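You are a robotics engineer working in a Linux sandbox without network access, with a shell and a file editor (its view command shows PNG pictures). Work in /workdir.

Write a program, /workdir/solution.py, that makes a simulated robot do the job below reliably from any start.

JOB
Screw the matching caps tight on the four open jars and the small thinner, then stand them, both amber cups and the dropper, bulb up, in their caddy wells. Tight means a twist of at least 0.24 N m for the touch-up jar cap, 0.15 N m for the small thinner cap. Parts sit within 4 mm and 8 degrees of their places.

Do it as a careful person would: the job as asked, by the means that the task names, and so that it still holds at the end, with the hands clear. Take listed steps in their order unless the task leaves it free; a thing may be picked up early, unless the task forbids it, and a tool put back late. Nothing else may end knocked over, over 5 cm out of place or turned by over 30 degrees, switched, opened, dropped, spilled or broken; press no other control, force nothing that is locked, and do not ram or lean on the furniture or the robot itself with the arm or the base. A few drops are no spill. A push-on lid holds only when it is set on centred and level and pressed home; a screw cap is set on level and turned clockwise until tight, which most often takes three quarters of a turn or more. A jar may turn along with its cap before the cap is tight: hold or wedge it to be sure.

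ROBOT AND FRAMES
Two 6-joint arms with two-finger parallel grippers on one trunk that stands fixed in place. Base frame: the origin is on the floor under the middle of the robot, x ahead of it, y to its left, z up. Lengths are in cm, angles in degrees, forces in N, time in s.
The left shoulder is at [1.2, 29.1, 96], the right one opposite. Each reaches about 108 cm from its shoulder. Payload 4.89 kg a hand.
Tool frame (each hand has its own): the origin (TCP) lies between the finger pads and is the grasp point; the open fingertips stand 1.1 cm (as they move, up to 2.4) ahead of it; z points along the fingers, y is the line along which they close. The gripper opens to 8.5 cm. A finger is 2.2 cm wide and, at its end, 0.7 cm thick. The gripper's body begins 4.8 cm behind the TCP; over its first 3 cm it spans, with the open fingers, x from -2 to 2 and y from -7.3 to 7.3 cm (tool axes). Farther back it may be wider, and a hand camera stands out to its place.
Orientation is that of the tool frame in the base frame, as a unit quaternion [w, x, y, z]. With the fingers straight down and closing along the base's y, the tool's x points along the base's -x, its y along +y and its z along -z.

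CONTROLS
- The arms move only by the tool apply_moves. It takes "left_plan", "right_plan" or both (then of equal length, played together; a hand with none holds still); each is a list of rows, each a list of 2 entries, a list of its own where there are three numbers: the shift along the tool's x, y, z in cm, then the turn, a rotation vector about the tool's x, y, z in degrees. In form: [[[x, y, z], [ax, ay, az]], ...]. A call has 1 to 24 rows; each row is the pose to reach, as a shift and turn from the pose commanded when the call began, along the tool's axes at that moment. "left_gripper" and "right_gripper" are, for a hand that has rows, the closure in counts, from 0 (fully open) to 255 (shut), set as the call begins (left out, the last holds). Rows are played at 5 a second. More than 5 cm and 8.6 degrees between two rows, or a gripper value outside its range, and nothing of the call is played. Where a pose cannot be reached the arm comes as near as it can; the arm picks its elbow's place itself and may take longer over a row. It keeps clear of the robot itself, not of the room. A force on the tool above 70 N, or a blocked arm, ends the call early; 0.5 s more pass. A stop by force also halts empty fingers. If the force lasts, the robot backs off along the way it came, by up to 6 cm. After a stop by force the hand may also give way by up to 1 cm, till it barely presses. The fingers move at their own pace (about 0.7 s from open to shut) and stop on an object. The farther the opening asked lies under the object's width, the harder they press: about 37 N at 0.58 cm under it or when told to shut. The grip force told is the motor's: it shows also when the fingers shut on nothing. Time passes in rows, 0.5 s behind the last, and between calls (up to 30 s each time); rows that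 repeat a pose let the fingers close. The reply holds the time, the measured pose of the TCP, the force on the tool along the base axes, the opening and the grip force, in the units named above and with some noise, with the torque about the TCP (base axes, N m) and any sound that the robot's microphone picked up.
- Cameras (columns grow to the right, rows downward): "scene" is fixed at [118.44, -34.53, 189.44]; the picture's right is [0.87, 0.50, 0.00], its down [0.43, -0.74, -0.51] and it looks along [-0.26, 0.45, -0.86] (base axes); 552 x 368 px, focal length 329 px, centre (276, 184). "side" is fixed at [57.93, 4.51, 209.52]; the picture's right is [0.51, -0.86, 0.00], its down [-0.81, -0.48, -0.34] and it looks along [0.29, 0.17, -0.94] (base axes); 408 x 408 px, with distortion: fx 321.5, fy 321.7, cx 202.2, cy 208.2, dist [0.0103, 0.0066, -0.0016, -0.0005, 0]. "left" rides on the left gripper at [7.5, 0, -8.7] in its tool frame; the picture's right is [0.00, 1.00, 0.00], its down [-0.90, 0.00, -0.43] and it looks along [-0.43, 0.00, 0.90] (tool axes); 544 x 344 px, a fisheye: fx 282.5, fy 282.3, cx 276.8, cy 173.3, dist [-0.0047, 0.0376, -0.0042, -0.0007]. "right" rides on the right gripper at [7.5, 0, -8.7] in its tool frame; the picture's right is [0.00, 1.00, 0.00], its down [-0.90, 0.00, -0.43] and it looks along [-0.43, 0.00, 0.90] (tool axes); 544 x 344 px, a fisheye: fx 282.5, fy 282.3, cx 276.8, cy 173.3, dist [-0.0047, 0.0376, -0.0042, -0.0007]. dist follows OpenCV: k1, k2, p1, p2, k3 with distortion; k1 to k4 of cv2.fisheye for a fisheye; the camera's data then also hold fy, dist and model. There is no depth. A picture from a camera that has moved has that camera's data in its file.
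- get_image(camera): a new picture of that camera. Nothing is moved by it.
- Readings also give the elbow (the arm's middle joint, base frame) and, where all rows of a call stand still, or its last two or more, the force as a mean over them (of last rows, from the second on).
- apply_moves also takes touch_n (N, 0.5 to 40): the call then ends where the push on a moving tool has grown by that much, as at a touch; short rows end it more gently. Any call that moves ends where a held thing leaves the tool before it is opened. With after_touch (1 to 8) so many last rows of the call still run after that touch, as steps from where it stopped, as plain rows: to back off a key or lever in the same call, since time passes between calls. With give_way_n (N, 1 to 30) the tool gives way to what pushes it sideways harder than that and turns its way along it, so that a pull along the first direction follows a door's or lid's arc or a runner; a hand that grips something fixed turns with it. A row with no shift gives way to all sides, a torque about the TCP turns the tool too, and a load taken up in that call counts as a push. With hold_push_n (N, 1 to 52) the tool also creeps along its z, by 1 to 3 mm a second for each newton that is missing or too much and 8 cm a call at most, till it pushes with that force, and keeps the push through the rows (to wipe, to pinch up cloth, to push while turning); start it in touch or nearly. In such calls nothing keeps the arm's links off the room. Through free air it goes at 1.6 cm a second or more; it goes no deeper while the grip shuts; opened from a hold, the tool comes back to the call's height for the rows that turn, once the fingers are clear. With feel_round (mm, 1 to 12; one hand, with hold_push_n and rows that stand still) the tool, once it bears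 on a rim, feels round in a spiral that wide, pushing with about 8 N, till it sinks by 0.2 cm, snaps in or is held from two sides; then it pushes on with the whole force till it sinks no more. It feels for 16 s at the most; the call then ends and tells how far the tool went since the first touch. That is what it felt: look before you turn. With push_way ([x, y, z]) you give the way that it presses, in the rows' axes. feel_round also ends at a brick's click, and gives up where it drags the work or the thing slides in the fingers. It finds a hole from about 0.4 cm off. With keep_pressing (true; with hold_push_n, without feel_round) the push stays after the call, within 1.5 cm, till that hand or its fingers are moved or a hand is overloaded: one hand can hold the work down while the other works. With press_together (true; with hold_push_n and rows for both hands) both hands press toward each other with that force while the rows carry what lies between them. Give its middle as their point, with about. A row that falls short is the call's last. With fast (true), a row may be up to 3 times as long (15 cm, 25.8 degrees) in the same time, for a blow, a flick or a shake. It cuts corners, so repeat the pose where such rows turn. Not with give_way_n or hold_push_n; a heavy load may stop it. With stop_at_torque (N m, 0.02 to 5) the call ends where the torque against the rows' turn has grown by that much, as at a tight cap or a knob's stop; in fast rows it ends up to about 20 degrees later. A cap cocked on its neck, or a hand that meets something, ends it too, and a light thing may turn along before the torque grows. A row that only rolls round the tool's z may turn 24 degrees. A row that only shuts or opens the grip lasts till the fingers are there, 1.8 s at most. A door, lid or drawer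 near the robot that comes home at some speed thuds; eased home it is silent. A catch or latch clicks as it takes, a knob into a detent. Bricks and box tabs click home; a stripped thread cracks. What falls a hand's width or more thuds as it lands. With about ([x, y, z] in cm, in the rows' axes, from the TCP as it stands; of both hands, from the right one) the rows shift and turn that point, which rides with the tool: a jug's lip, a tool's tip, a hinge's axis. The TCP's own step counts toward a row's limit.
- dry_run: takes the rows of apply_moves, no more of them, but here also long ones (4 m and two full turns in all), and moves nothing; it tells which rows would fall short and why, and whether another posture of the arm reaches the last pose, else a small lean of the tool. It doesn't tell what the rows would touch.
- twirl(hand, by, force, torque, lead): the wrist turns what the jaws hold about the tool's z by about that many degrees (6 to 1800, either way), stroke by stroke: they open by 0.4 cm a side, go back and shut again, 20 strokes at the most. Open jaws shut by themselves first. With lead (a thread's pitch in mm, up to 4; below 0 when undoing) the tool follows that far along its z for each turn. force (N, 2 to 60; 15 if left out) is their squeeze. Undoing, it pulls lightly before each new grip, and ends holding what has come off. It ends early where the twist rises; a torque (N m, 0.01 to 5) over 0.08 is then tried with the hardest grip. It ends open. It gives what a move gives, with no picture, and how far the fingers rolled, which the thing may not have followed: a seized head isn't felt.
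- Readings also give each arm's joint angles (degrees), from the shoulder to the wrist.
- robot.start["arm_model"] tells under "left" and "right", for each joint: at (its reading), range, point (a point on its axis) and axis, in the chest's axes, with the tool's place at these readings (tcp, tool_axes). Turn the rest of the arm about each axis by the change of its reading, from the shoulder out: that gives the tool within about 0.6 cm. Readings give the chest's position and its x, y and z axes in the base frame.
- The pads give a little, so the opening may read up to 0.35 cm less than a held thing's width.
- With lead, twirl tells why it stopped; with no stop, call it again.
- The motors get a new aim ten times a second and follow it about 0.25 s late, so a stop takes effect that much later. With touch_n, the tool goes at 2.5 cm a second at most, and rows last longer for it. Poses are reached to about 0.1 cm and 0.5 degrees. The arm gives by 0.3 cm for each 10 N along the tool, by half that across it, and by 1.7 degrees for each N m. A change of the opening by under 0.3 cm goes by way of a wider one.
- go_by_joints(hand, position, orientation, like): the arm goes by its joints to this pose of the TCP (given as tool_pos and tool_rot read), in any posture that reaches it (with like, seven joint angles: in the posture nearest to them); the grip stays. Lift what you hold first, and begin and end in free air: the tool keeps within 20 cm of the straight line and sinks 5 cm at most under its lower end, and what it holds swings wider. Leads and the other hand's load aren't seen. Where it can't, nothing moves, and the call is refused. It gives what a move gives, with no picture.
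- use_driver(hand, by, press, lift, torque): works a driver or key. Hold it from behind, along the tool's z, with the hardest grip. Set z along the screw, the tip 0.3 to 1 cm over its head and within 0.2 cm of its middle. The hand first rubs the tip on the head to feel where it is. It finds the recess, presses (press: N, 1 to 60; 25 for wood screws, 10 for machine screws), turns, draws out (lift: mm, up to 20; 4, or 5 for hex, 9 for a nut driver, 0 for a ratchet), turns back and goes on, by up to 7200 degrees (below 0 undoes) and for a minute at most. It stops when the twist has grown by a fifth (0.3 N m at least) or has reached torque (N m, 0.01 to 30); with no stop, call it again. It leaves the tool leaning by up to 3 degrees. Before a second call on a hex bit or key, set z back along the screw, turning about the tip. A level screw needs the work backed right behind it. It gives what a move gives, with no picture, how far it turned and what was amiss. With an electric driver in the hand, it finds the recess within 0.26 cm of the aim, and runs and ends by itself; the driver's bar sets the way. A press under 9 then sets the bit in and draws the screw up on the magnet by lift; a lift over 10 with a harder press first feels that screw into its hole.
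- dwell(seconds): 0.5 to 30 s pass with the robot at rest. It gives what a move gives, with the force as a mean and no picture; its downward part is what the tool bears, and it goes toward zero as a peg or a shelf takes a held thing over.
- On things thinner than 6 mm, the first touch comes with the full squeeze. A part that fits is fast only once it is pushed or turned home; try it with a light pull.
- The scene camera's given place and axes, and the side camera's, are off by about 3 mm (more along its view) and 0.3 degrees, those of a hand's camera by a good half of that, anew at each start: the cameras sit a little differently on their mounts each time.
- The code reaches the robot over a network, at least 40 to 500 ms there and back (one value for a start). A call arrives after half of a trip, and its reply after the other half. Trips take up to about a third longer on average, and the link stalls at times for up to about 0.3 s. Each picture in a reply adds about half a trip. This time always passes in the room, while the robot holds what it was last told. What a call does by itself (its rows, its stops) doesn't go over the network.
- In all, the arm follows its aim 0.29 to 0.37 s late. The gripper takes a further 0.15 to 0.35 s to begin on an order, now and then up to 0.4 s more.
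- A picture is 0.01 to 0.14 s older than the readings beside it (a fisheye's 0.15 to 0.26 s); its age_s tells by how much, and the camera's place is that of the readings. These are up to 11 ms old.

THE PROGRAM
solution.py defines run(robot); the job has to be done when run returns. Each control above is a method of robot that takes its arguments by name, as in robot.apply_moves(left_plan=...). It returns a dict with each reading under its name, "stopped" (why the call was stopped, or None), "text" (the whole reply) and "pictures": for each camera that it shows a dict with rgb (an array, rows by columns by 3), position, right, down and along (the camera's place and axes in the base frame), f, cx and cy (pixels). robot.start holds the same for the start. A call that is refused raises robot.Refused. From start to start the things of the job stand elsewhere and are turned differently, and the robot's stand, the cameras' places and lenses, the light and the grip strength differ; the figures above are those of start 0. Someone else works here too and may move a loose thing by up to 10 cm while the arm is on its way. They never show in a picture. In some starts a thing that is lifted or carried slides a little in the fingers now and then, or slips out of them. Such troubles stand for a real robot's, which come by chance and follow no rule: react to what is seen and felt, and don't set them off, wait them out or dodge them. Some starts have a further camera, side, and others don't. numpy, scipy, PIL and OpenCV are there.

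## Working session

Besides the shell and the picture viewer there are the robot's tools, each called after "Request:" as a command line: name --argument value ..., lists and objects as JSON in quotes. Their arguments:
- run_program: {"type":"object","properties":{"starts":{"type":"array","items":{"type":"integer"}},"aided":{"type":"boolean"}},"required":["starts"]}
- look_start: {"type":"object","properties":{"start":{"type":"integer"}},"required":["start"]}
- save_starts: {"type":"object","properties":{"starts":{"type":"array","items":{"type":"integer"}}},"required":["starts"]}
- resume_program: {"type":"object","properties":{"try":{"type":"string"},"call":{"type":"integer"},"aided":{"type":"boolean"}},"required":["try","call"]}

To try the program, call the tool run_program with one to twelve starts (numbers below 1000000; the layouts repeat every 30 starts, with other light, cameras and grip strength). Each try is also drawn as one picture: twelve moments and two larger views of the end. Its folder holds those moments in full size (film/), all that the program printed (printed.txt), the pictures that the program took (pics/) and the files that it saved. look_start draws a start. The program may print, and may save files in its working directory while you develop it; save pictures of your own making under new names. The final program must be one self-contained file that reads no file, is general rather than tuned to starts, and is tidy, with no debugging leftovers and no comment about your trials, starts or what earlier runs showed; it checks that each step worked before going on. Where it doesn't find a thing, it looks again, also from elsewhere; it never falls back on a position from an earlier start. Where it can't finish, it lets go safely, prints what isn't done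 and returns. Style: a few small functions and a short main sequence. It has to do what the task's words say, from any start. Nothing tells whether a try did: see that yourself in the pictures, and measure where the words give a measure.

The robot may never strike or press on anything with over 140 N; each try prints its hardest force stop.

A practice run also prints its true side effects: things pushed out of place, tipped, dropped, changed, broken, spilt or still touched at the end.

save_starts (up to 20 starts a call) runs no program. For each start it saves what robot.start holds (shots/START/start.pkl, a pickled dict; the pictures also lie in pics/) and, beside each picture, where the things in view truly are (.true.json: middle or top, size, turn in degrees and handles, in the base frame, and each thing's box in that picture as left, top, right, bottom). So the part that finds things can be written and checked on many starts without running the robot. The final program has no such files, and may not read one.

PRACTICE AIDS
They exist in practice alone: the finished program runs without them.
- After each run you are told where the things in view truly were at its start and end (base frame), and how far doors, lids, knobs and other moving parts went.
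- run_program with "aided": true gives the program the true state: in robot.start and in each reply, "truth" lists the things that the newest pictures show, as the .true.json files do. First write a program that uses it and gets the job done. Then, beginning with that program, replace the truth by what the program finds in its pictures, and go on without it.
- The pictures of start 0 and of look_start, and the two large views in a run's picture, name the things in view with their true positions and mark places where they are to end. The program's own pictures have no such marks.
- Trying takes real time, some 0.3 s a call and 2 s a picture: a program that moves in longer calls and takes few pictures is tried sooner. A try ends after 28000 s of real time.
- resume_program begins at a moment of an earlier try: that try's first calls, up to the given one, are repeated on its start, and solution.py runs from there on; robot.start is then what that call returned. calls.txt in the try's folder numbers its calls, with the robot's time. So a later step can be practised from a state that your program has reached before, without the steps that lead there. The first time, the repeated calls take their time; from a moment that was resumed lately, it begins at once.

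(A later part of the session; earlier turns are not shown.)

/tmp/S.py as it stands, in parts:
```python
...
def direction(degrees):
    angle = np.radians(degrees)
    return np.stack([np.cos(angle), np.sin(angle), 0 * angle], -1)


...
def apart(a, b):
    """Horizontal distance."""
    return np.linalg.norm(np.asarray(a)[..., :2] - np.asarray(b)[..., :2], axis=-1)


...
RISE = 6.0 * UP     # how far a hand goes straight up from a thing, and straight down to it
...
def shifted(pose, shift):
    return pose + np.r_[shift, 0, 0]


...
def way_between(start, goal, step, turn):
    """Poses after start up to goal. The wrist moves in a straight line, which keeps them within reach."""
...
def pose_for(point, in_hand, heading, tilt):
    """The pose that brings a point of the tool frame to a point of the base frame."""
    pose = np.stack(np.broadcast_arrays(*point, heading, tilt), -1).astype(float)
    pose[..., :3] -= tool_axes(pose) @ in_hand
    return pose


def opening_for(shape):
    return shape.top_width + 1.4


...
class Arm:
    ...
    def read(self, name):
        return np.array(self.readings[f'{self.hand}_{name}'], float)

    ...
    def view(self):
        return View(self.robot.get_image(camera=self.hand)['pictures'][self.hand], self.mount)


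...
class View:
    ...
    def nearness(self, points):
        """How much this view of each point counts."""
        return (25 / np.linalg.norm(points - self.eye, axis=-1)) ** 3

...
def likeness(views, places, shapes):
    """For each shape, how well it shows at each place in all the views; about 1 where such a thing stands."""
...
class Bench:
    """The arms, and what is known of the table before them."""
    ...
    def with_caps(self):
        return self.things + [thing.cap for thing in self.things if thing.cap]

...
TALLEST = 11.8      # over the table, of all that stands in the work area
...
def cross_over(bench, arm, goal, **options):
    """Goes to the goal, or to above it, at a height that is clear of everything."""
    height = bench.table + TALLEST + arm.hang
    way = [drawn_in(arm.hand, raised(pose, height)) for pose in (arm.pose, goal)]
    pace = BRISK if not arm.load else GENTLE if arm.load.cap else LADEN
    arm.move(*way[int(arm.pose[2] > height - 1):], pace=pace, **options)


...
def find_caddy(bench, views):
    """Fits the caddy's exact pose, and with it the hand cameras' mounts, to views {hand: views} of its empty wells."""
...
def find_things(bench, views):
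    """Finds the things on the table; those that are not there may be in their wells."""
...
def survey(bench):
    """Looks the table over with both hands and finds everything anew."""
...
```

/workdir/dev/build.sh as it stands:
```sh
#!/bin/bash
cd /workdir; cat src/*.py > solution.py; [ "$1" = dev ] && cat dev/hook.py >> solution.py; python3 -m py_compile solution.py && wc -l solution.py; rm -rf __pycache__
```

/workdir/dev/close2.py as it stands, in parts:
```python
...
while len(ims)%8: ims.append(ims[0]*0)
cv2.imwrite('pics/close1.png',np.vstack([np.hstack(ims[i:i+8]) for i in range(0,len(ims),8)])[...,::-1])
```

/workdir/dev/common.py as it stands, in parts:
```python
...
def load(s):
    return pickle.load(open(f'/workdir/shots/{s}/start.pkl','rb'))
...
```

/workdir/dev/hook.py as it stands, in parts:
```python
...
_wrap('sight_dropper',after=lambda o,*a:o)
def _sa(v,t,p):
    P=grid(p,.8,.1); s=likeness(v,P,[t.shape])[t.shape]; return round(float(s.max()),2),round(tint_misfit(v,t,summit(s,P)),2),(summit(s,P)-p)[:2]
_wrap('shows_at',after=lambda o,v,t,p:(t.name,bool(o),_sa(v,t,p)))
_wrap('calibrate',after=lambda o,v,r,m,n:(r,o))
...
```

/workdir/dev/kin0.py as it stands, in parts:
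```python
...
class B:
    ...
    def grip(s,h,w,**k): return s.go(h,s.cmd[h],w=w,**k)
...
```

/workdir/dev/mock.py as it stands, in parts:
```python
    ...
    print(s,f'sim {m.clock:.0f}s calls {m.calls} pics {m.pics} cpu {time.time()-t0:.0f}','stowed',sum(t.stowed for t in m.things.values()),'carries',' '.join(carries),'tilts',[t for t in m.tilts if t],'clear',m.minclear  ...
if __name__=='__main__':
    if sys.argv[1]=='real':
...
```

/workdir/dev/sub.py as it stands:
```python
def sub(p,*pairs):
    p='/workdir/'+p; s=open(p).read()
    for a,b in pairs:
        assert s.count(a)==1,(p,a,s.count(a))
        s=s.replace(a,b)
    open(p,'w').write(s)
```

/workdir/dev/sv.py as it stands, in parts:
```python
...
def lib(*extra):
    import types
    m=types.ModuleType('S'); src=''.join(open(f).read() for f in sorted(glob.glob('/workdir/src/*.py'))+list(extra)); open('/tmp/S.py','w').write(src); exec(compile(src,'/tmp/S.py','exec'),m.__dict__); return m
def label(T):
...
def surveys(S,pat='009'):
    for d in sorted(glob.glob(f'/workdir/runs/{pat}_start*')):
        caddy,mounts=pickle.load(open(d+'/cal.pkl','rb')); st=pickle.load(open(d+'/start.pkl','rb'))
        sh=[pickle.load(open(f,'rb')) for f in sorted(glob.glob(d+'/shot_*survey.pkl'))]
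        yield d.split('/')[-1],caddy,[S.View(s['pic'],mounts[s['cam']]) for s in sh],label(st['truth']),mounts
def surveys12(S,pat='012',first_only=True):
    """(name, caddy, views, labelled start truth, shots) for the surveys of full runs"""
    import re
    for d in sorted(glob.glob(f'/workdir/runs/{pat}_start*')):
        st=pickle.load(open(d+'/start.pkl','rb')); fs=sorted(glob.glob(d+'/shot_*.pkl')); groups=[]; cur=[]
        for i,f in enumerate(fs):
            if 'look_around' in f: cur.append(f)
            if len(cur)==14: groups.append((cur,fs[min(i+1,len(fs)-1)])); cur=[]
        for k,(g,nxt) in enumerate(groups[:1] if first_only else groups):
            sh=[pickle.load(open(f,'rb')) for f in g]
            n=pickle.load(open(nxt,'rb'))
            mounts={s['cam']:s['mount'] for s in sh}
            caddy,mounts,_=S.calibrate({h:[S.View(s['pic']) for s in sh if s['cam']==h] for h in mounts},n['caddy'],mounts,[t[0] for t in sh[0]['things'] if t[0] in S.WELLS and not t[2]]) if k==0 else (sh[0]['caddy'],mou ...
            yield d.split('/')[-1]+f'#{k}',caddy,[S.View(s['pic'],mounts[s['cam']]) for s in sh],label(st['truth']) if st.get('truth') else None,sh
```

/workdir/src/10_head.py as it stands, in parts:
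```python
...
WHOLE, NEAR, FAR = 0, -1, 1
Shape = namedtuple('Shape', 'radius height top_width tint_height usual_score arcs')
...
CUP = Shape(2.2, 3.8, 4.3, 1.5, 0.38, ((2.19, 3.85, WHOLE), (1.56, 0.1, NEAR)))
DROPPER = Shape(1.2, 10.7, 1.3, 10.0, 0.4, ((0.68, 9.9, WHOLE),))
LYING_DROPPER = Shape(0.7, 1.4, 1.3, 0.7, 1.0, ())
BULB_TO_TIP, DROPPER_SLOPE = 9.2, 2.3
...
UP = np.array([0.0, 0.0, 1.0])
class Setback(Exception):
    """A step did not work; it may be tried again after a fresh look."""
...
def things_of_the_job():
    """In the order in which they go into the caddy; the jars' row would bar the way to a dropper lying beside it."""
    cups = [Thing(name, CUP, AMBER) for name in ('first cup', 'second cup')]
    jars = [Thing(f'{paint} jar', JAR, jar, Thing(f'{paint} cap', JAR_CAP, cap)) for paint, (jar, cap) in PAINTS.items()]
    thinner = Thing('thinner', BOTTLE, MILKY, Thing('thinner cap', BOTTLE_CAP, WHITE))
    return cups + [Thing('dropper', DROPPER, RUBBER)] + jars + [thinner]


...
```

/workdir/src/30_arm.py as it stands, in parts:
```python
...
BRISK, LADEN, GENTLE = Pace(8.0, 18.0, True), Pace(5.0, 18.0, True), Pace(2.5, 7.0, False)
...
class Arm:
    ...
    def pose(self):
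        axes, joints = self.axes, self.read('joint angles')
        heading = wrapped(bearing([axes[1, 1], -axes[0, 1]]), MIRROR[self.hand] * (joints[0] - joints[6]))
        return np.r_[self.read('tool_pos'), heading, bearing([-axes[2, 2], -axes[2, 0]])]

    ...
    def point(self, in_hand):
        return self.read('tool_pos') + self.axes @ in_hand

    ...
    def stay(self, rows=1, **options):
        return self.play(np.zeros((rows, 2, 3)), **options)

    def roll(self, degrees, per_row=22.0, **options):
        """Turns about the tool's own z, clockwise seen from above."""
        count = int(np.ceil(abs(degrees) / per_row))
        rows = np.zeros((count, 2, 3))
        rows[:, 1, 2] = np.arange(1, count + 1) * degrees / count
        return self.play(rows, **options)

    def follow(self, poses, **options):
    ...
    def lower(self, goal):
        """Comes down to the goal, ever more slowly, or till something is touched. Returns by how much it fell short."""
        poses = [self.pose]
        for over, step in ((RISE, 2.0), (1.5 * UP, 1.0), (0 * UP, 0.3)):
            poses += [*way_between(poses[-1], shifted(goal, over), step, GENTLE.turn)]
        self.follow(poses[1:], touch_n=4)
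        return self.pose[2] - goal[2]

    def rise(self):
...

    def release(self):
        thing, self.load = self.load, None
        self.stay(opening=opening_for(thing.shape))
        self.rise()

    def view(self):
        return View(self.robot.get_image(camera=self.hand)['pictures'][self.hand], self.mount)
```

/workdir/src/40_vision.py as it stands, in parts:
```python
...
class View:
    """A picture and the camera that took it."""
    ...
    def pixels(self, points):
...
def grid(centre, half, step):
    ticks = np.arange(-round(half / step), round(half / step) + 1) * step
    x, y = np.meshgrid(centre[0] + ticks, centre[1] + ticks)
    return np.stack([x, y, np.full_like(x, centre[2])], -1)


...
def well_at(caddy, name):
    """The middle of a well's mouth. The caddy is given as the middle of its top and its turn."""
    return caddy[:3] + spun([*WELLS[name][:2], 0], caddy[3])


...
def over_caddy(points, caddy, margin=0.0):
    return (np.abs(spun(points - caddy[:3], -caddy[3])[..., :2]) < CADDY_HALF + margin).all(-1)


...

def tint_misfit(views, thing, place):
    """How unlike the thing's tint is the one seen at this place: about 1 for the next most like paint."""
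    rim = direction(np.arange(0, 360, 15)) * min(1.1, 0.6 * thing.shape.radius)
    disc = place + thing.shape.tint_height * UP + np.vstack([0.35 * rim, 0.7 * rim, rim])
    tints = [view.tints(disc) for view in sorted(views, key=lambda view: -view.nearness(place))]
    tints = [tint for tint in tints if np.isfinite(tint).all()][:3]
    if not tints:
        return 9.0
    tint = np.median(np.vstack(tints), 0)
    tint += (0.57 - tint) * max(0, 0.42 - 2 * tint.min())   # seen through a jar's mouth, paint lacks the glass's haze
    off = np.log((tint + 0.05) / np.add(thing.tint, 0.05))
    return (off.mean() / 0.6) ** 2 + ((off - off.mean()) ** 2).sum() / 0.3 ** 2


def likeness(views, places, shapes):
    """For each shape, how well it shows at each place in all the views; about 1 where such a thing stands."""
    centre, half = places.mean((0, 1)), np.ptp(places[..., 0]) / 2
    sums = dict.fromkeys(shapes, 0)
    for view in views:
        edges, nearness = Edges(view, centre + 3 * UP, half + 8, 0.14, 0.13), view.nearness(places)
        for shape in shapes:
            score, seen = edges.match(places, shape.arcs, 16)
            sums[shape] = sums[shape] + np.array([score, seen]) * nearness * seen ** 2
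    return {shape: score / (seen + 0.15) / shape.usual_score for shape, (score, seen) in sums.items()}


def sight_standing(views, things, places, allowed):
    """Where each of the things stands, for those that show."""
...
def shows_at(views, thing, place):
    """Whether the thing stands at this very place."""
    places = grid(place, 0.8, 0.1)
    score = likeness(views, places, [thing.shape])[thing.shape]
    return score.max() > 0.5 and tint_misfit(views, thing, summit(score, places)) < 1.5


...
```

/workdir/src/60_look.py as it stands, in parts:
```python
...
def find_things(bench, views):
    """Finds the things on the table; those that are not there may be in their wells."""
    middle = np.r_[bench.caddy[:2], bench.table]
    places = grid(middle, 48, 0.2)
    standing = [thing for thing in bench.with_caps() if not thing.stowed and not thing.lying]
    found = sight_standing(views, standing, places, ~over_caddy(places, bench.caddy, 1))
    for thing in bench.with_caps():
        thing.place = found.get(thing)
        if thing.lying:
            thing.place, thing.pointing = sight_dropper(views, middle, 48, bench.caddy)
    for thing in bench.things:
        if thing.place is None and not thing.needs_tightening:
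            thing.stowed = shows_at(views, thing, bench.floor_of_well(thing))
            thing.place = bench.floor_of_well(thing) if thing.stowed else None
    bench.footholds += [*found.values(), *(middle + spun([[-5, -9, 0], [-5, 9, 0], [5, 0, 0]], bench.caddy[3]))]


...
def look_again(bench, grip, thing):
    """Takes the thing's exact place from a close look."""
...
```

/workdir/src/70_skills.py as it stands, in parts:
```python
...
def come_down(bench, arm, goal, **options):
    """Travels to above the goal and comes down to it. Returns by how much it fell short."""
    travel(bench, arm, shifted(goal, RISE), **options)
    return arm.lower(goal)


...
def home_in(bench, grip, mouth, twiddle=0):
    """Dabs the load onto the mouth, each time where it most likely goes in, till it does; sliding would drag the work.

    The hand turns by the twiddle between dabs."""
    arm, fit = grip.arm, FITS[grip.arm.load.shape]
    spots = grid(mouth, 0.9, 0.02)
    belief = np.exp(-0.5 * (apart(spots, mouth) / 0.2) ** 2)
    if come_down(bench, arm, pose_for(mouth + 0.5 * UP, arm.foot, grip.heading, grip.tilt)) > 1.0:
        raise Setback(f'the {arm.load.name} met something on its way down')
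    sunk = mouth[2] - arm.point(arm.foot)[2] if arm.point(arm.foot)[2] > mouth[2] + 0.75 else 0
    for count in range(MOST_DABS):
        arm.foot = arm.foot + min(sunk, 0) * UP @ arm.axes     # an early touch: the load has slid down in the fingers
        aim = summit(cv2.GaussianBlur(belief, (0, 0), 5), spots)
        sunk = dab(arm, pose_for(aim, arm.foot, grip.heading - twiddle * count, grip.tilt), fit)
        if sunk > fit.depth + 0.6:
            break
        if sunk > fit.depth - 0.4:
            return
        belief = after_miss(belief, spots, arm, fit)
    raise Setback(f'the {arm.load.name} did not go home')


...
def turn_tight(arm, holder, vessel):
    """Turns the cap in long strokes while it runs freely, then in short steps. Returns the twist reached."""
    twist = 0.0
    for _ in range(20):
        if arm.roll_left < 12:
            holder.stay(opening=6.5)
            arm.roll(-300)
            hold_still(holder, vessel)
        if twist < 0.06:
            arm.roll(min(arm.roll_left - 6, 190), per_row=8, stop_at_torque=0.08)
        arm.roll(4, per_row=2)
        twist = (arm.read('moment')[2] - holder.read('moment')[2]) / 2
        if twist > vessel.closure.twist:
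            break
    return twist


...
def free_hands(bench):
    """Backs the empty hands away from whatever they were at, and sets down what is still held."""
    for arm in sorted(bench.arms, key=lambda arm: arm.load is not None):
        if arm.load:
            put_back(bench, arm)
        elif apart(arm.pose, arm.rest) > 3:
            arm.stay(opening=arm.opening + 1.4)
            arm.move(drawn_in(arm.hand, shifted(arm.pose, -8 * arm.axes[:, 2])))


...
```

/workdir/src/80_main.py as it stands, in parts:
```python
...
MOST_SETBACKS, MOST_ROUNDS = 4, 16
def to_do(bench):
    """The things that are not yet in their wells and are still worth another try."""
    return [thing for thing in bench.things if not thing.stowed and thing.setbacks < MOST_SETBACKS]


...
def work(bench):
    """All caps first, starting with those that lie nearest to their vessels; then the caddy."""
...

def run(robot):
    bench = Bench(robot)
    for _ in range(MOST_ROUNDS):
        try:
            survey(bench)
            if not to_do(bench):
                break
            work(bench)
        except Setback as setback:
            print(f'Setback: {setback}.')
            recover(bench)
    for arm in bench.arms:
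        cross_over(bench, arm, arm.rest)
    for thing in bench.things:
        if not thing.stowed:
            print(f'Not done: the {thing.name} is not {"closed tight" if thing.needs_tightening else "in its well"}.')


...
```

```bash
cd /workdir; python3 - <<'E'
import sys; sys.path.insert(0,'dev')
from sub import sub
sub('src/30_arm.py',('''        """Comes down to the goal, ever more slowly, or till something is touched. Returns by how much it fell short."""
        poses = [self.pose]
        for over, step in ((RISE, 2.0), (1.5 * UP, 1.0), (0 * UP, 0.3)):
            poses += [*way_between(poses[-1], shifted(goal, over), step, GENTLE.turn)]
        self.follow(poses[1:], touch_n=4)
        return self.pose[2] - goal[2]
''','''        """Comes down to the goal, ever more slowly. Returns how far above it something was touched; else 0."""
        for over, step in ((RISE, 2.0), (1.8 * UP, 1.0), (0 * UP, 0.3)):
            if self.follow(way_between(self.pose, shifted(goal, over), step, GENTLE.turn), touch_n=4):
                return self.pose[2] - goal[2]
        return 0.0
'''),
('''    def release(self):
        thing, self.load = self.load, None
        self.stay(opening=opening_for(thing.shape))
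''','''    def release(self):
        """Lets go; just barely at first, so that the thing comes to rest between the fingers."""
        thing, self.load = self.load, None
        self.stay(4, opening=thing.shape.top_width + 0.3)
        self.stay(opening=opening_for(thing.shape))
'''))
sub('src/70_skills.py',
('''    if come_down(bench, arm, pose_for(mouth + 0.5 * UP, arm.foot, grip.heading, grip.tilt)) > 1.0:
        raise Setback(f'the {arm.load.name} met something on its way down')
    sunk = mouth[2] - arm.point(arm.foot)[2] if arm.point(arm.foot)[2] > mouth[2] + 0.75 else 0
''','''    early = come_down(bench, arm, pose_for(mouth + 0.5 * UP, arm.foot, grip.heading, grip.tilt))
    if early > 1.0:
        raise Setback(f'the {arm.load.name} met something on its way down')
    sunk = -0.5 - early if early else 0
'''),
('''    """Travels to above the goal and comes down to it. Returns by how much it fell short."""''','''    """Travels to above the goal and comes down to it. Returns how far above it something was touched; else 0."""'''),
('''    for _ in range(20):
        if arm.roll_left < 12:''','''    for _ in range(30):
        if arm.roll_left < 12:'''),
('''        arm.roll(4, per_row=2)
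''','''        arm.roll(4 if twist < 0.6 * vessel.closure.twist else 2.5, per_row=2)
'''))
sub('src/40_vision.py',
('min(1.1, 0.6 * thing.shape.radius)','min(1.1, 0.4 * thing.shape.top_width)'),
('''    places = grid(place, 0.8, 0.1)
    score = likeness''','''    if thing.shape is DROPPER:      # its bulb has no edge to go by, and it may lean a little
        return min(tint_misfit(views, thing, spot) for spot in grid(place, 0.6, 0.3).reshape(-1, 3)) < 1.0
    places = grid(place, 0.8, 0.1)
    score = likeness'''))
sub('src/10_head.py',("DROPPER = Shape(1.2, 10.7, 1.3, 10.0, 0.4, ((0.68, 9.9, WHOLE),))","DROPPER = Shape(1.2, 10.7, 1.3, 9.6, None, ())"),
("Shape(0.7, 1.4, 1.3, 0.7, 1.0, ())","Shape(0.7, 1.4, 1.3, 0.7, None, ())"))
sub('src/60_look.py',("    found = sight_standing(views, standing, places, ~over_caddy(places, bench.caddy, 1))","    found = sight_standing(views, standing, places, ~over_caddy(places, bench.caddy, 1)) if standing else {}"))
sub('dev/hook.py',("def _sa(v,t,p):\n","def _sa(v,t,p):\n    if t.shape is DROPPER: return round(min(tint_misfit(v,t,q) for q in grid(p,.6,.3).reshape(-1,3)),2)\n"))
E
cat > dev/chk1.py <<'E'
import sys; sys.path.insert(0,'dev')
from sv import *
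S=lib()
# close looks: confirm on the nearest-to-centre thing
for d in sorted(glob.glob('runs/012_start*')):
    out=[]
    for f in sorted(glob.glob(d+'/shot_*look_again.pkl')):
        s=pickle.load(open(f,'rb')); v=S.View(s['pic'],s['mount'])
        c=[(np.linalg.norm(v.pixels(p+2.5*S.UP)-[276,110]),n,p,cap) for n,p,st,cap in s['things'] if p is not None and not st]
        _,n,p,cap=min(c,key=lambda c:c[0])
        if 'jar' not in n or not cap: continue
        th={t.name:t for t in S.things_of_the_job()}
        out.append((n[:4],round(S.tint_misfit([v],th[n],p),2)))
    print(d,' '.join(f'{a}:{b}' for a,b in out))
    fs=sorted(glob.glob(d+'/shot_*.pkl'))[-14:]; sh=[pickle.load(open(f,'rb')) for f in fs]; V=[S.View(s['pic'],s['mount']) for s in sh]; dr=S.things_of_the_job()[2]
    p=S.well_at(sh[0]['caddy'],'dropper')-1.85*S.UP
    m=lambda V:round(min(S.tint_misfit(V,dr,q) for q in S.grid(p,.6,.3).reshape(-1,3)),2)
    sh0=[pickle.load(open(f,'rb')) for f in sorted(glob.glob(d+'/shot_*.pkl'))[:14]]
    print('  dropper',m(V),[m([v]) for v in V],'absent',m([S.View(s['pic'],sh[0]['mount']) for s in sh0]))
E
python3 dev/chk1.py | sed 's/np.float64//g'
```

```text
runs/012_start0 blac:0.04 blue:0.05 blue:0.04 blue:0.39 silv:0.17 silv:0.0
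  dropper 0.07 [9.0, 9.0, (0.25), 9.0, 9.0, 9.0, (0.06), 9.0, (0.11), (0.09), 9.0, (0.06), (0.06), (0.06)] absent 8.83
runs/012_start1 blac:0.03 blue:0.03 red :0.13 red :0.7 silv:0.0
  dropper 0.14 [9.0, 9.0, (0.07), 9.0, (0.23), 9.0, (0.06), 9.0, (0.11), (0.13), 9.0, (0.06), (0.21), (0.05)] absent 7.23
runs/012_start13 blac:0.05 red :0.26 blue:0.07 red :0.02 red :0.02 red :0.03 red :0.01
  dropper 0.16 [9.0, 9.0, (0.06), 9.0, 9.0, 9.0, (0.07), 9.0, (0.09), (0.18), 9.0, (0.3), (0.08), (0.07)] absent 8.77
runs/012_start3 red :0.0 red :0.01 red :0.01 red :0.01 silv:0.02 blue:0.07 blac:0.03 blue:0.07
  dropper 0.05 [9.0, 9.0, (0.09), 9.0, (0.26), 9.0, (0.06), 9.0, (0.09), (0.1), 9.0, (0.1), (0.05), (0.05)] absent 3.63
runs/012_start4 red :0.08 red :0.09 red :0.12 red :0.19 silv:0.0 blue:0.06 blac:0.11
  dropper 0.06 [9.0, 9.0, (0.05), 9.0, 9.0, 9.0, (0.04), 9.0, (0.08), (0.14), 9.0, 9.0, (0.1), (0.07)] absent 8.72
runs/012_start9 silv:0.18 red :0.04 blac:0.05
  dropper 0.07 [9.0, 9.0, (0.1), 9.0, 9.0, 9.0, (0.05), 9.0, (0.1), (0.06), 9.0, (0.06), 9.0, (0.03)] absent 9.37
```

```bash
cd /workdir; cat > dev/replay.py <<'E'
"""replay.py run_dir [survey numbers]: runs the survey's detection again on saved shots"""
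import sys; sys.path.insert(0,'dev')
from sv import *
S=lib()
def groups(d):
    cur=[]
    for f in sorted(glob.glob(d+'/shot_*.pkl')):
        if 'look_around' in f: cur.append(f)
        else: cur=[]
        if len(cur)==14: yield cur; cur=[]
def bench_of(d,g):
    sh=[pickle.load(open(f,'rb')) for f in g]
    class R: start=pickle.load(open(d+'/start.pkl','rb'))
    b=S.Bench(R); b.caddy=sh[0]['caddy']; st={t[0]:t for t in sh[0]['things']}
    for a in b.arms: a.mount=[s['mount'] for s in sh if s['cam']==a.hand][0]
    for t in b.things:
        t.stowed=st[t.name][2]; t.place=st[t.name][1]
        if t.cap and not st[t.name][3]: t.shape,t.tint,t.cap,t.needs_tightening=t.closure.shape,t.cap.tint,None,False
    views={a.hand:[S.View(s['pic'],a.mount) for s in sh if s['cam']==a.hand] for a in b.arms}
    T={}
    for s in sh:
        for t in s['truth'] or []: T[t['name'],tuple(np.round(t['centre'],0))]=t
    return b,views,list(T.values())
if __name__=='__main__':
    d=sys.argv[1]; want=[int(a) for a in sys.argv[2:]]
    for k,g in enumerate(groups(d)):
        if want and k not in want: continue
        b,views,T=bench_of(d,g); S.find_caddy(b,views); V=sum(views.values(),[]); S.find_things(b,V)
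        out=[]
        for t in b.with_caps():
            if t.place is None: out.append(f'{t.name}:MISSING'); continue
            if t.stowed or t.lying: continue
            e=min((S.apart(x['centre'],t.place) for x in T),default=-1); P=S.grid(t.place,.4,.2)
            out.append(f"{t.name.replace(' ','')[:8]}:{e:.1f}/{S.likeness(V,P,[t.shape])[t.shape].max():.2f}/{S.tint_misfit(V,t,t.place):.2f}")
        print(d,k,' '.join(out),flush=True)
E
for s in 1 3; do grep -E "^<< survey|not to be seen" runs/012_start$s/log.txt | cut -c1-40 | grep -n Setb | head -1; done; (python3 dev/replay.py runs/012_start1 0 1 & python3 dev/replay.py runs/012_start3 0 3 4; wait)
```

```text
2:Setback: the red jar is not to be seen.
5:Setback: the blue jar is not to be seen.
runs/012_start1 0 firstcup:0.2/1.03/0.00 secondcu:0.1/1.03/0.01 bluejar:0.1/1.06/0.03 red jar:MISSING silverja:0.3/0.81/0.01 blackjar:0.2/1.39/0.04 thinner:0.0/1.07/0.01 bluecap:0.1/1.27/0.00 redcap:0.1/1.34/0.09 silverca:0.2/0.96/0.00 blackcap:0.1/1.22/0.00 thinnerc:0.1/1.04/0.00
runs/012_start3 0 firstcup:0.1/1.08/0.00 secondcu:0.1/1.04/0.01 bluejar:0.2/0.94/0.03 redjar:0.2/0.96/0.01 silverja:0.0/0.85/0.00 blackjar:0.1/1.07/0.06 thinner:0.2/0.81/0.03 bluecap:0.1/1.17/0.00 redcap:0.0/1.37/0.33 silverca:0.1/0.93/0.00 blackcap:0.1/1.20/0.00 thinnerc:0.2/1.06/0.00
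runs/012_start1 1 firstcup:0.1/1.10/0.01 secondcu:0.1/1.07/0.01 bluejar:0.1/0.99/0.04 redjar:0.0/1.01/0.92 silverja:0.2/0.81/0.01 blackjar:0.2/1.30/0.03 thinner:0.0/0.99/0.00 bluecap:0.2/1.29/0.01 redcap:0.1/1.33/0.10 silverca:0.2/0.99/0.00 blackcap:0.1/1.21/0.00 thinnerc:0.2/1.05/0.00
runs/012_start3 3 firstcup:0.2/0.95/0.01 secondcu:0.1/1.08/0.00 blue jar:MISSING redjar:0.1/0.89/0.07 silverja:0.1/0.96/0.37 blackjar:0.2/1.01/0.06 thinner:0.1/0.80/0.03 bluecap:0.2/1.16/0.00 redcap:0.0/1.36/0.16 silverca:0.1/0.91/0.09 blackcap:0.2/1.16/0.00 thinnerc:0.3/1.06/0.00
runs/012_start3 4 firstcup:0.1/1.04/0.01 secondcu:0.1/1.04/0.01 bluejar:0.1/0.96/0.09 redjar:0.1/1.03/0.01 silverja:0.0/0.81/0.01 blackjar:0.1/1.12/0.05 thinner:0.1/0.84/0.03 bluecap:0.1/1.13/0.01 redcap:0.0/1.40/0.30 silverca:0.1/0.91/0.01 blackcap:0.2/1.16/0.00 thinnerc:0.2/1.05/0.00
```

```bash
cd /workdir; cat > dev/crop.py <<'E'
import sys; sys.path.insert(0,'dev')
from replay import *
def crops(V,p,h=2.5):
    ims=[]
    for v in sorted(V,key=lambda v:-v.nearness(p)):
        x,y=v.pixels(p+h*S.UP).astype(int)
        if not (10<x<534 and 0<y<200): continue
        im=cv2.copyMakeBorder(v.picture['rgb'],60,60,60,60,0)[y+20:y+100,x+20:x+100]
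        im=cv2.resize(im,None,fx=2,fy=2,interpolation=cv2.INTER_CUBIC)
        for q in v.pixels(p+2*S.UP+S.direction(np.arange(0,360,30))*1.02): cv2.circle(im,tuple(((q-[x-40,y-40])*2).astype(int)),1,(0,255,0),-1)
        cv2.putText(im,f'{v.nearness(p):.2f}',(3,14),0,0.45,(255,255,0),1); ims.append(im)
    return (ims+[ims[0]*0]*8)[:8]
if __name__=='__main__':
    rows=[]
    for d,k,n,p in (('runs/012_start1',0,'red jar',None),('runs/012_start1',1,'red jar',None),('runs/012_start3',3,'blue jar',None)):
        b,views,T=bench_of(d,list(groups(d))[k]); S.find_caddy(b,views); V=sum(views.values(),[])
        p=np.r_[label(b.robot.start['truth'])[n]['centre'][:2],b.table]; t=[t for t in b.things if t.name==n][0]
        print(n,p,S.likeness(V,S.grid(p,.6,.2),[t.shape])[t.shape].max(),S.tint_misfit(V,t,p),[round(S.tint_misfit([v],t,p),1) for v in sorted(V,key=lambda v:-v.nearness(p))])
        rows.append(np.hstack(crops(V,p)))
    cv2.imwrite('pics/close1.png',np.vstack(rows)[...,::-1])
E
python3 dev/crop.py | sed 's/np.float64//g'
```

```text
red jar [96.6  11.   74.21] 0.9969613743056361 1.1657619394734104 [(1.3), 9.0, (0.4), 9.0, 9.0, (6.2), 9.0, 9.0, 9.0, 9.0, (5.3), 9.0, 9.0, 9.0]
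red jar [96.6  11.   74.28] 1.0297141264644227 0.891958258465017 [(0.4), 9.0, (0.3), 9.0, 9.0, (6.5), 9.0, 9.0, 9.0, 9.0, (5.0), 9.0, 9.0, 9.0]
blue jar [96.8  44.6  74.01] 0.9581264463580051 2.731939611915636 [(0.1), 9.0, (2.8), 9.0, 9.0, (4.4), (0.3), (0.0), 9.0, 9.0, (0.1), 9.0, 9.0, 9.0]
```

View /workdir/pics/close1.png

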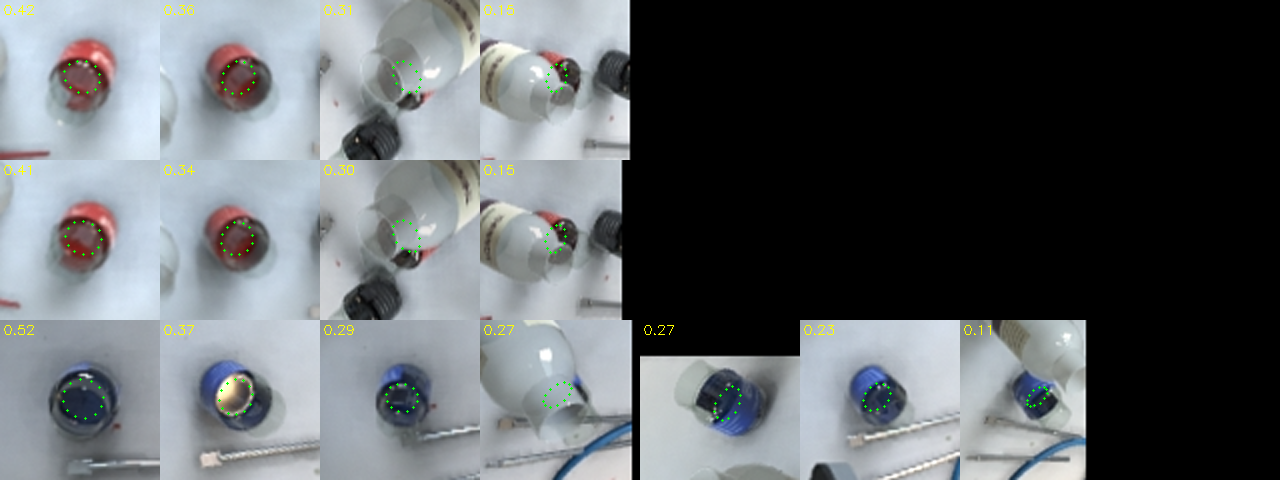

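```bash
cd /workdir; python3 - <<'E'
import re
p='src/40_vision.py'; s=open(p).read()
a=s.index('def tint_misfit'); b=s.index('def likeness')
s=s[:a]+'''def tint_misfit(views, thing, place):
    """How unlike the thing's tint is the one seen at this place: about 1 for the next most like paint.

    Only the better half of the near views counts, as others may be spoilt by glare or by something in between."""
    rim = direction(np.arange(0, 360, 15)) * min(1.1, 0.4 * thing.shape.top_width)
    disc = place + thing.shape.tint_height * UP + np.vstack([0.35 * rim, 0.7 * rim, rim])
    tints = np.median([view.tints(disc) for view in sorted(views, key=lambda view: -view.nearness(place))], 1)
    tints = tints[np.isfinite(tints).all(1)][:6]
    tints += (0.57 - tints) * np.maximum(0, 0.42 - 2 * tints.min(1))[:, None]   # paint seen bare lacks the glass's haze
    own = np.log(np.add(thing.tint, 0.05))
    off = np.log(tints + 0.05) - own
    misfits = (off.mean(1) / 0.6) ** 2 + (off.std(1) / (0.16 + 0.25 * own.std())) ** 2
    return np.sort(misfits)[:(len(tints) + 1) // 2].mean() if len(tints) else 9.0


'''+s[b:]
s=s.replace(".reshape(-1, 3)) < 1.0\n",".reshape(-1, 3)) < 0.6\n")
open(p,'w').write(s)
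E
cat > dev/det6.py <<'E'
import sys; sys.path.insert(0,'dev')
from sv import *
import itertools
S=lib(); part=int(sys.argv[1])
for i,(name,caddy,views,T,_) in enumerate(itertools.chain(surveys(S),surveys12(S))):
    if i%2!=part: continue
    things=S.things_of_the_job(); th=[t for t in things if not t.lying]+[t.cap for t in things if t.cap]
    c=np.r_[caddy[:2],caddy[2]-2.4]; places=S.grid(c,48,.2)
    found=S.sight_standing(views,th,places,~S.over_caddy(places,caddy,1))
    err=lambda t,p:min(S.apart(p,T[n]['centre']) for n in ((t.name,) if 'cup' not in t.name else ('first cup','second cup')))
    e={t.name:err(t,p) for t,p in found.items()}
    mis=max((S.tint_misfit(views,t,p),t.name) for t,p in found.items())
    mar=min((S.tint_misfit(views,t,found[u])+S.tint_misfit(views,u,found[t])-S.tint_misfit(views,t,found[t])-S.tint_misfit(views,u,found[u]),t.name,u.name) for t in found for u in found if t.shape is u.shape and t.tint!=u.tint)
    print(name,len(found),f'{max(e.values()):.2f} worst tint {mis[0]:.2f} {mis[1]}; swap margin {mar[0]:.2f}',mar[1:],flush=True)
E
(python3 dev/det6.py 0 & python3 dev/det6.py 1; wait); (python3 dev/replay.py runs/012_start1 0 & python3 dev/replay.py runs/012_start3 3; wait);  python3 dev/chk1.py | sed 's/np.float64//g' | cut -c1-200
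```

```text
009_start10 12 0.20 worst tint 0.08 red jar; swap margin 1.38 ('black jar', 'blue jar')
009_start11 12 0.32 worst tint 0.13 thinner; swap margin 1.16 ('black jar', 'blue jar')
009_start12 12 0.15 worst tint 0.06 thinner; swap margin 1.34 ('black jar', 'blue jar')
009_start14 12 0.30 worst tint 0.04 red jar; swap margin 1.30 ('black jar', 'blue jar')
009_start15 12 0.20 worst tint 0.05 red cap; swap margin 1.90 ('black jar', 'blue jar')
009_start16 12 0.30 worst tint 0.05 red cap; swap margin 1.47 ('black jar', 'blue jar')
009_start17 12 0.23 worst tint 0.05 thinner; swap margin 1.55 ('black jar', 'blue jar')
009_start2 12 0.30 worst tint 0.12 red cap; swap margin 2.31 ('black jar', 'blue jar')
009_start4 12 0.30 worst tint 0.05 red jar; swap margin 1.38 ('black jar', 'blue jar')
009_start5 12 0.18 worst tint 0.06 red jar; swap margin 1.52 ('black jar', 'blue jar')
009_start7 12 0.27 worst tint 0.04 blue jar; swap margin 1.95 ('black jar', 'blue jar')
009_start8 12 0.21 worst tint 0.07 silver jar; swap margin 1.49 ('black jar', 'blue jar')
012_start0#0 12 0.23 worst tint 0.07 thinner; swap margin 1.32 ('black jar', 'blue jar')
012_start1#0 12 0.29 worst tint 0.46 red jar; swap margin 1.10 ('black jar', 'blue jar')
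012_start13#0 12 0.27 worst tint 0.05 silver jar; swap margin 1.68 ('black jar', 'blue jar')
012_start3#0 12 0.20 worst tint 0.08 blue jar; swap margin 1.52 ('blue jar', 'silver jar')
012_start4#0 12 0.30 worst tint 0.04 red jar; swap margin 1.46 ('black jar', 'blue jar')
012_start9#0 12 0.24 worst tint 0.04 red cap; swap margin 1.20 ('black jar', 'blue jar')
runs/012_start3 3 firstcup:0.2/0.95/0.02 secondcu:0.1/1.08/0.01 bluejar:0.1/0.96/0.06 redjar:0.1/0.89/0.01 silverja:0.0/0.88/0.01 blackjar:0.2/1.01/0.03 thinner:0.1/0.80/0.02 bluecap:0.2/1.16/0.00 redcap:0.0/1.36/0.04 silverca:0.1/0.91/0.05 blackcap:0.2/1.16/0.00 thinnerc:0.3/1.06/0.00
runs/012_start1 0 firstcup:0.2/1.03/0.02 secondcu:0.1/1.03/0.02 bluejar:0.1/1.06/0.04 redjar:0.2/1.02/0.46 silverja:0.3/0.81/0.00 blackjar:0.2/1.39/0.03 thinner:0.0/1.07/0.03 bluecap:0.1/1.27/0.01 redcap:0.1/1.34/0.05 silverca:0.2/0.96/0.03 blackcap:0.1/1.22/0.00 thinnerc:0.1/1.04/0.01
runs/012_start0 blac:0.04 blue:0.05 blue:0.04 blue:0.36 silv:0.17 silv:0.0
  dropper 0.04 [9.0, 9.0, (0.11), 9.0, 9.0, 9.0, (0.02), 9.0, (0.05), (0.05), 9.0, (0.02), (0.03), (0.02)] absent 3.32
runs/012_start1 blac:0.03 blue:0.03 red :0.07 red :0.42 silv:0.01
  dropper 0.04 [9.0, 9.0, (0.03), 9.0, (0.14), 9.0, (0.03), 9.0, (0.05), (0.05), 9.0, (0.02), (0.09), (0.02)] absent 1.7
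runs/012_start13 blac:0.05 red :0.15 blue:0.06 red :0.01 red :0.01 red :0.01 red :0.01
  dropper 0.04 [9.0, 9.0, (0.03), 9.0, 9.0, 9.0, (0.03), 9.0, (0.03), (0.1), 9.0, (0.2), (0.03), (0.03)] absent 3.51
runs/012_start3 red :0.0 red :0.0 red :0.0 red :0.0 silv:0.02 blue:0.06 blac:0.04 blue:0.06
  dropper 0.05 [9.0, 9.0, (0.03), 9.0, (0.2), 9.0, (0.02), 9.0, (0.04), (0.07), 9.0, (0.04), (0.02), (0.02)] absent 0.96
runs/012_start4 red :0.04 red :0.05 red :0.06 red :0.09 silv:0.0 blue:0.06 blac:0.12
  dropper 0.03 [9.0, 9.0, (0.02), 9.0, 9.0, 9.0, (0.02), 9.0, (0.03), (0.08), 9.0, 9.0, (0.04), (0.03)] absent 3.25
runs/012_start9 silv:0.18 red :0.03 blac:0.06
  dropper 0.03 [9.0, 9.0, (0.04), 9.0, 9.0, 9.0, (0.02), 9.0, (0.04), (0.03), 9.0, (0.03), 9.0, (0.01)] absent 2.9
```

```bash
cd /workdir; python3 - <<'E'
p='src/80_main.py'; s=open(p).read()
a=s.index('def run(robot)')
s=s[:a]+'''def wind_up(bench):
    try:
        free_hands(bench)
        for arm in bench.arms:
            cross_over(bench, arm, arm.rest)
    except Setback as setback:
        print(f'Setback: {setback}.')
    for thing in bench.things:
        if not thing.stowed:
            print(f'Not done: the {thing.name} is not {"closed tight, nor " * thing.needs_tightening}in its well.')


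def run(robot):
    """Looks and works in rounds, till a look shows everything in its well."""
    bench = Bench(robot)
    for _ in range(MOST_ROUNDS):
        try:
            free_hands(bench)
            survey(bench)
            if not to_do(bench):
                break
            work(bench)
        except Setback as setback:
            print(f'Setback: {setback}.')
    wind_up(bench)
'''
open(p,'w').write(s)
import sys; sys.path.insert(0,'dev')
from sub import sub
sub('src/40_vision.py',(".reshape(-1, 3)) < 0.6\n",".reshape(-1, 3)) < 0.5\n"))
sub('src/70_skills.py',("        elif apart(arm.pose, arm.rest) > 3:\n","        elif arm.pose[2] < bench.table + TALLEST or arm.pose[4] > 60:\n"))
E
dev/build.sh dev; sed -n 1,200p dev/mock.py | head -80; timeout 200 python3 dev/mock.py "[0,3]" | tail -5
```

```text
1233 solution.py
"""Kinematic stand-in for the robot; vision is replaced by the truth."""
import sys,json,glob,os,pickle,time; sys.path.insert(0,'/workdir/dev')
from sv import *
from scipy.spatial.transform import Rotation
def layout(s):
    best={}
    for f in glob.glob(f'/workdir/shots/{s}/pics/*.true.json'):
        by={}
        for t in json.load(open(f))['things']: by.setdefault(t['name'],[]).append(t)
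        for n,l in by.items():
            old=best.get(n,[])
            a,b=(l,old) if len(l)>len(old) else (old,l)
            best[n]=a+[t for t in b if t['centre'] not in [u['centre'] for u in a]]
    return label(sum(best.values(),[])),pickle.load(open(f'/workdir/shots/{s}/start.pkl','rb'))
class Mock:
    class Refused(Exception): pass
    def __init__(m,S,s,rng):
        m.S=S; m.rng=rng; T,st=layout(s); m.T=T; m.clock=0; m.notes=[]; m.pics=0; m.calls=0; m.minclear=(9,'')
        c=T['caddy']; m.caddy=np.r_[c['centre'][:2],76.4,c['yaw']+90]
        m.things={}
        for t in S.things_of_the_job():
            for u in filter(None,(t,t.cap)):
                u.place=np.r_[T[u.name]['centre'][:2],74.]; m.things[u.name]=u
        d=m.things['dropper']; d.pointing=T['dropper']['yaw']+96.3; d.place=d.place-3.9*S.direction(d.pointing)
        m.pose={h:np.r_[st[h+'_tool_pos'],0,0.] for h in S.MIRROR}; m.w={h:8.5 for h in S.MIRROR}; m.held={h:None for h in S.MIRROR}; m.F={h:np.zeros(3) for h in S.MIRROR}; m.M={h:np.zeros(3) for h in S.MIRROR}; m.g={h:0 for h in S.MIRROR}
        m.turned={}; m.start={**m.readings(),'pictures':{'scene':0,'left':0,'right':0}}; m.tilts=[]
    def readings(m):
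        r={'clock':m.clock,'stopped':None,'text':''}
        for h,p in m.pose.items():
            q=Rotation.from_matrix(m.S.tool_axes(p)).as_quat()
            r.update({h+'_tool_pos':p[:3].copy(),h+'_tool_rot':np.roll(q,1),h+'_contact_force':m.F[h],h+'_moment':m.M[h],h+'_gripper_width':m.w[h],h+'_grasp_force':m.g[h],h+'_joint angles':[m.S.MIRROR[h]*p[3],0,0,0,0,0,0]})
        return r
    def get_image(m,camera): m.pics+=1; m.clock+=.4; return {'pictures':{camera:camera}}
    def support(m,t,foot):
        S=m.S
        for v in m.things.values():
            if v.cap is t and v.place is not None and S.apart(v.place,foot)<3:
                d=S.apart(v.place,foot); return v.place[2]+v.shape.height-(1.0 if d<.09 else 0), 1.3*(v.place-foot)/max(d,1e-6)*[1,1,0]
        if S.over_caddy(foot,m.caddy) and t.name in S.WELLS and not t.cap:
            w=S.well_at(m.caddy,t.name); d=S.apart(w,foot); return 76.4-(1.85 if d<.22 else 0), S.FITS[t.shape].lever*(w-foot)/max(d,1e-6)*[1,1,0]
        return 74.,np.zeros(3)
    def apply_moves(m,**k):
        S=m.S; h='left' if 'left_plan' in k else 'right'; o='right' if h=='left' else 'left'; rows=np.array(k[h+'_plan']); m.calls+=1
        assert 1<=len(rows)<=24
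        d=np.diff(np.vstack([np.zeros((1,2,3)),rows]),axis=0); f=3 if k.get('fast') else 1
        Rs=Rotation.from_rotvec(np.vstack([np.zeros(3),rows[:,1]]),degrees=True); da=np.degrees((Rs[:-1].inv()*Rs[1:]).magnitude())
        rollonly=not rows[:,0].any() and not rows[:,1,:2].any()
        if np.linalg.norm(d[:,0],axis=1).max()>5*f or da.max()>(24 if rollonly else 8.6*f): m.notes.append(f'REFUSED {np.linalg.norm(d[:,0],axis=1).max()} {da.max()}'); raise m.Refused('row')
        m.clock+=.85+(np.maximum(.2,np.linalg.norm(d[:,0],axis=1)/2.5).sum() if 'touch_n' in k else .2*len(rows))
        p0=m.pose[h].copy(); A=S.tool_axes(p0); p0[:3]-=m.F[h]@A*[.015,.015,.03]@A.T; m.F[h]=np.zeros(3); m.M[h]=np.zeros(3); stopped=None
        if h+'_gripper' in k:
            want=8.52-k[h+'_gripper']/30; m.clock+=.6
            if m.held[h] and want>m.w[h]+.2:
                t,foot=m.held[h]; t.place=m.pose[h][:3]+A@foot; t.place=t.place-(9.2*S.direction(t.pointing)+.33*S.UP if t.lying and not S.over_caddy(t.place,m.caddy) else 0); m.held[h]=None; t.stowed=bool(S.over_caddy(t.place,m.caddy))
                if abs(t.place[2]-m.support(t,t.place)[0])>.4: m.notes.append(f'DROP {t.name} {t.place}')
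            m.w[h],m.g[h]=want,0
            if want<4.1 and want not in (3.52,) and (want<.2 or abs(want-4)<.03):
                if p0[4]>70: m.w[h],m.g[h]=2*m.held[o][0].shape.radius-.15,30
                for t in m.things.values():
                    sh=S.LYING_DROPPER if t.lying else t.shape
                    if t.place is not None and np.linalg.norm(p0[:3]+A@S.foot_in_hand(sh,round(p0[4]))-t.place)<.9 and (want<.2 or sh is S.CUP):
                        foot=t.place+(9.2*S.direction(t.pointing)+.33*S.UP if t.lying else 0)
                        m.held[h]=t,(foot-p0[:3])@A*[1,0,1]; t.place=None; m.w[h],m.g[h]=sh.top_width,30; m.tilts.append(round(p0[4]))
        noise=np.r_[m.rng.normal(0,.05,2),0]*(rows[:,0].any())
        for sh,tu in rows:
            R=A@Rotation.from_rotvec(tu,degrees=True).as_matrix(); last=m.pose[h]
            p=np.r_[p0[:3]+A@sh+noise,S.wrapped(S.bearing([R[1,1],-R[0,1]]),last[3]),S.bearing([-R[2,2],-R[2,0]])]
            if 'hold_push_n' in k: p[2]-=1.
            span,_,el,bend,aside,roll=S.posture(h,p)
            if span>81.6 or abs(roll)>174 or el>150 or abs(aside)>75: m.notes.append(f'UNREACH {h} {p} {span:.1f} {roll:.0f} {el:.0f} {aside:.0f}')
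            if m.held[h]:
                t,foot=m.held[h]; fp=p[:3]+R@foot; z,lev=m.support(t,fp)
                if 'hold_push_n' in k and tu.any() and t.shape in (S.JAR_CAP,S.BOTTLE_CAP):
                    v=[v for v in m.things.values() if v.cap is t][0]; m.things.pop(t.name); v.cap=None; v.shape=v.closure.shape; m.held[h]=v,foot+[0,0,z-74]; v.place=None; m.turned[v.name]=0; t=v; fp[2]-=z-74; z=74
                if fp[2]<z:
                    push=k.get('hold_push_n',min((z-fp[2])*33,70)); p[2]+=z-fp[2]
                    if 'touch_n' in k: stopped='touch'
                    else: m.F[h]=np.array([0,0,push]); m.M[h]=np.cross(R@foot+lev,m.F[h])/100
                if t.name in m.turned and tu.any() and rollonly and ('hold_push_n' in k or m.g[o]):
                    m.turned[t.name]+=last[3]-p[3]; tw=max(0,(m.turned[t.name]-430)/25*.4); m.M[h][2]=tw; m.M[o][2]=-tw
0 sim 953s calls 416 pics 66 cpu 10 stowed 8 carries thiC blaC silV tilts [15, 15, -30, -45, -30, 15] clear 0.68 0 []
3 sim 1047s calls 455 pics 69 cpu 12 stowed 8 carries redV redC silV thiC bluC droS tilts [-15, 15, 30, -30, -45, 15, 15] clear 0.8 0 []
```

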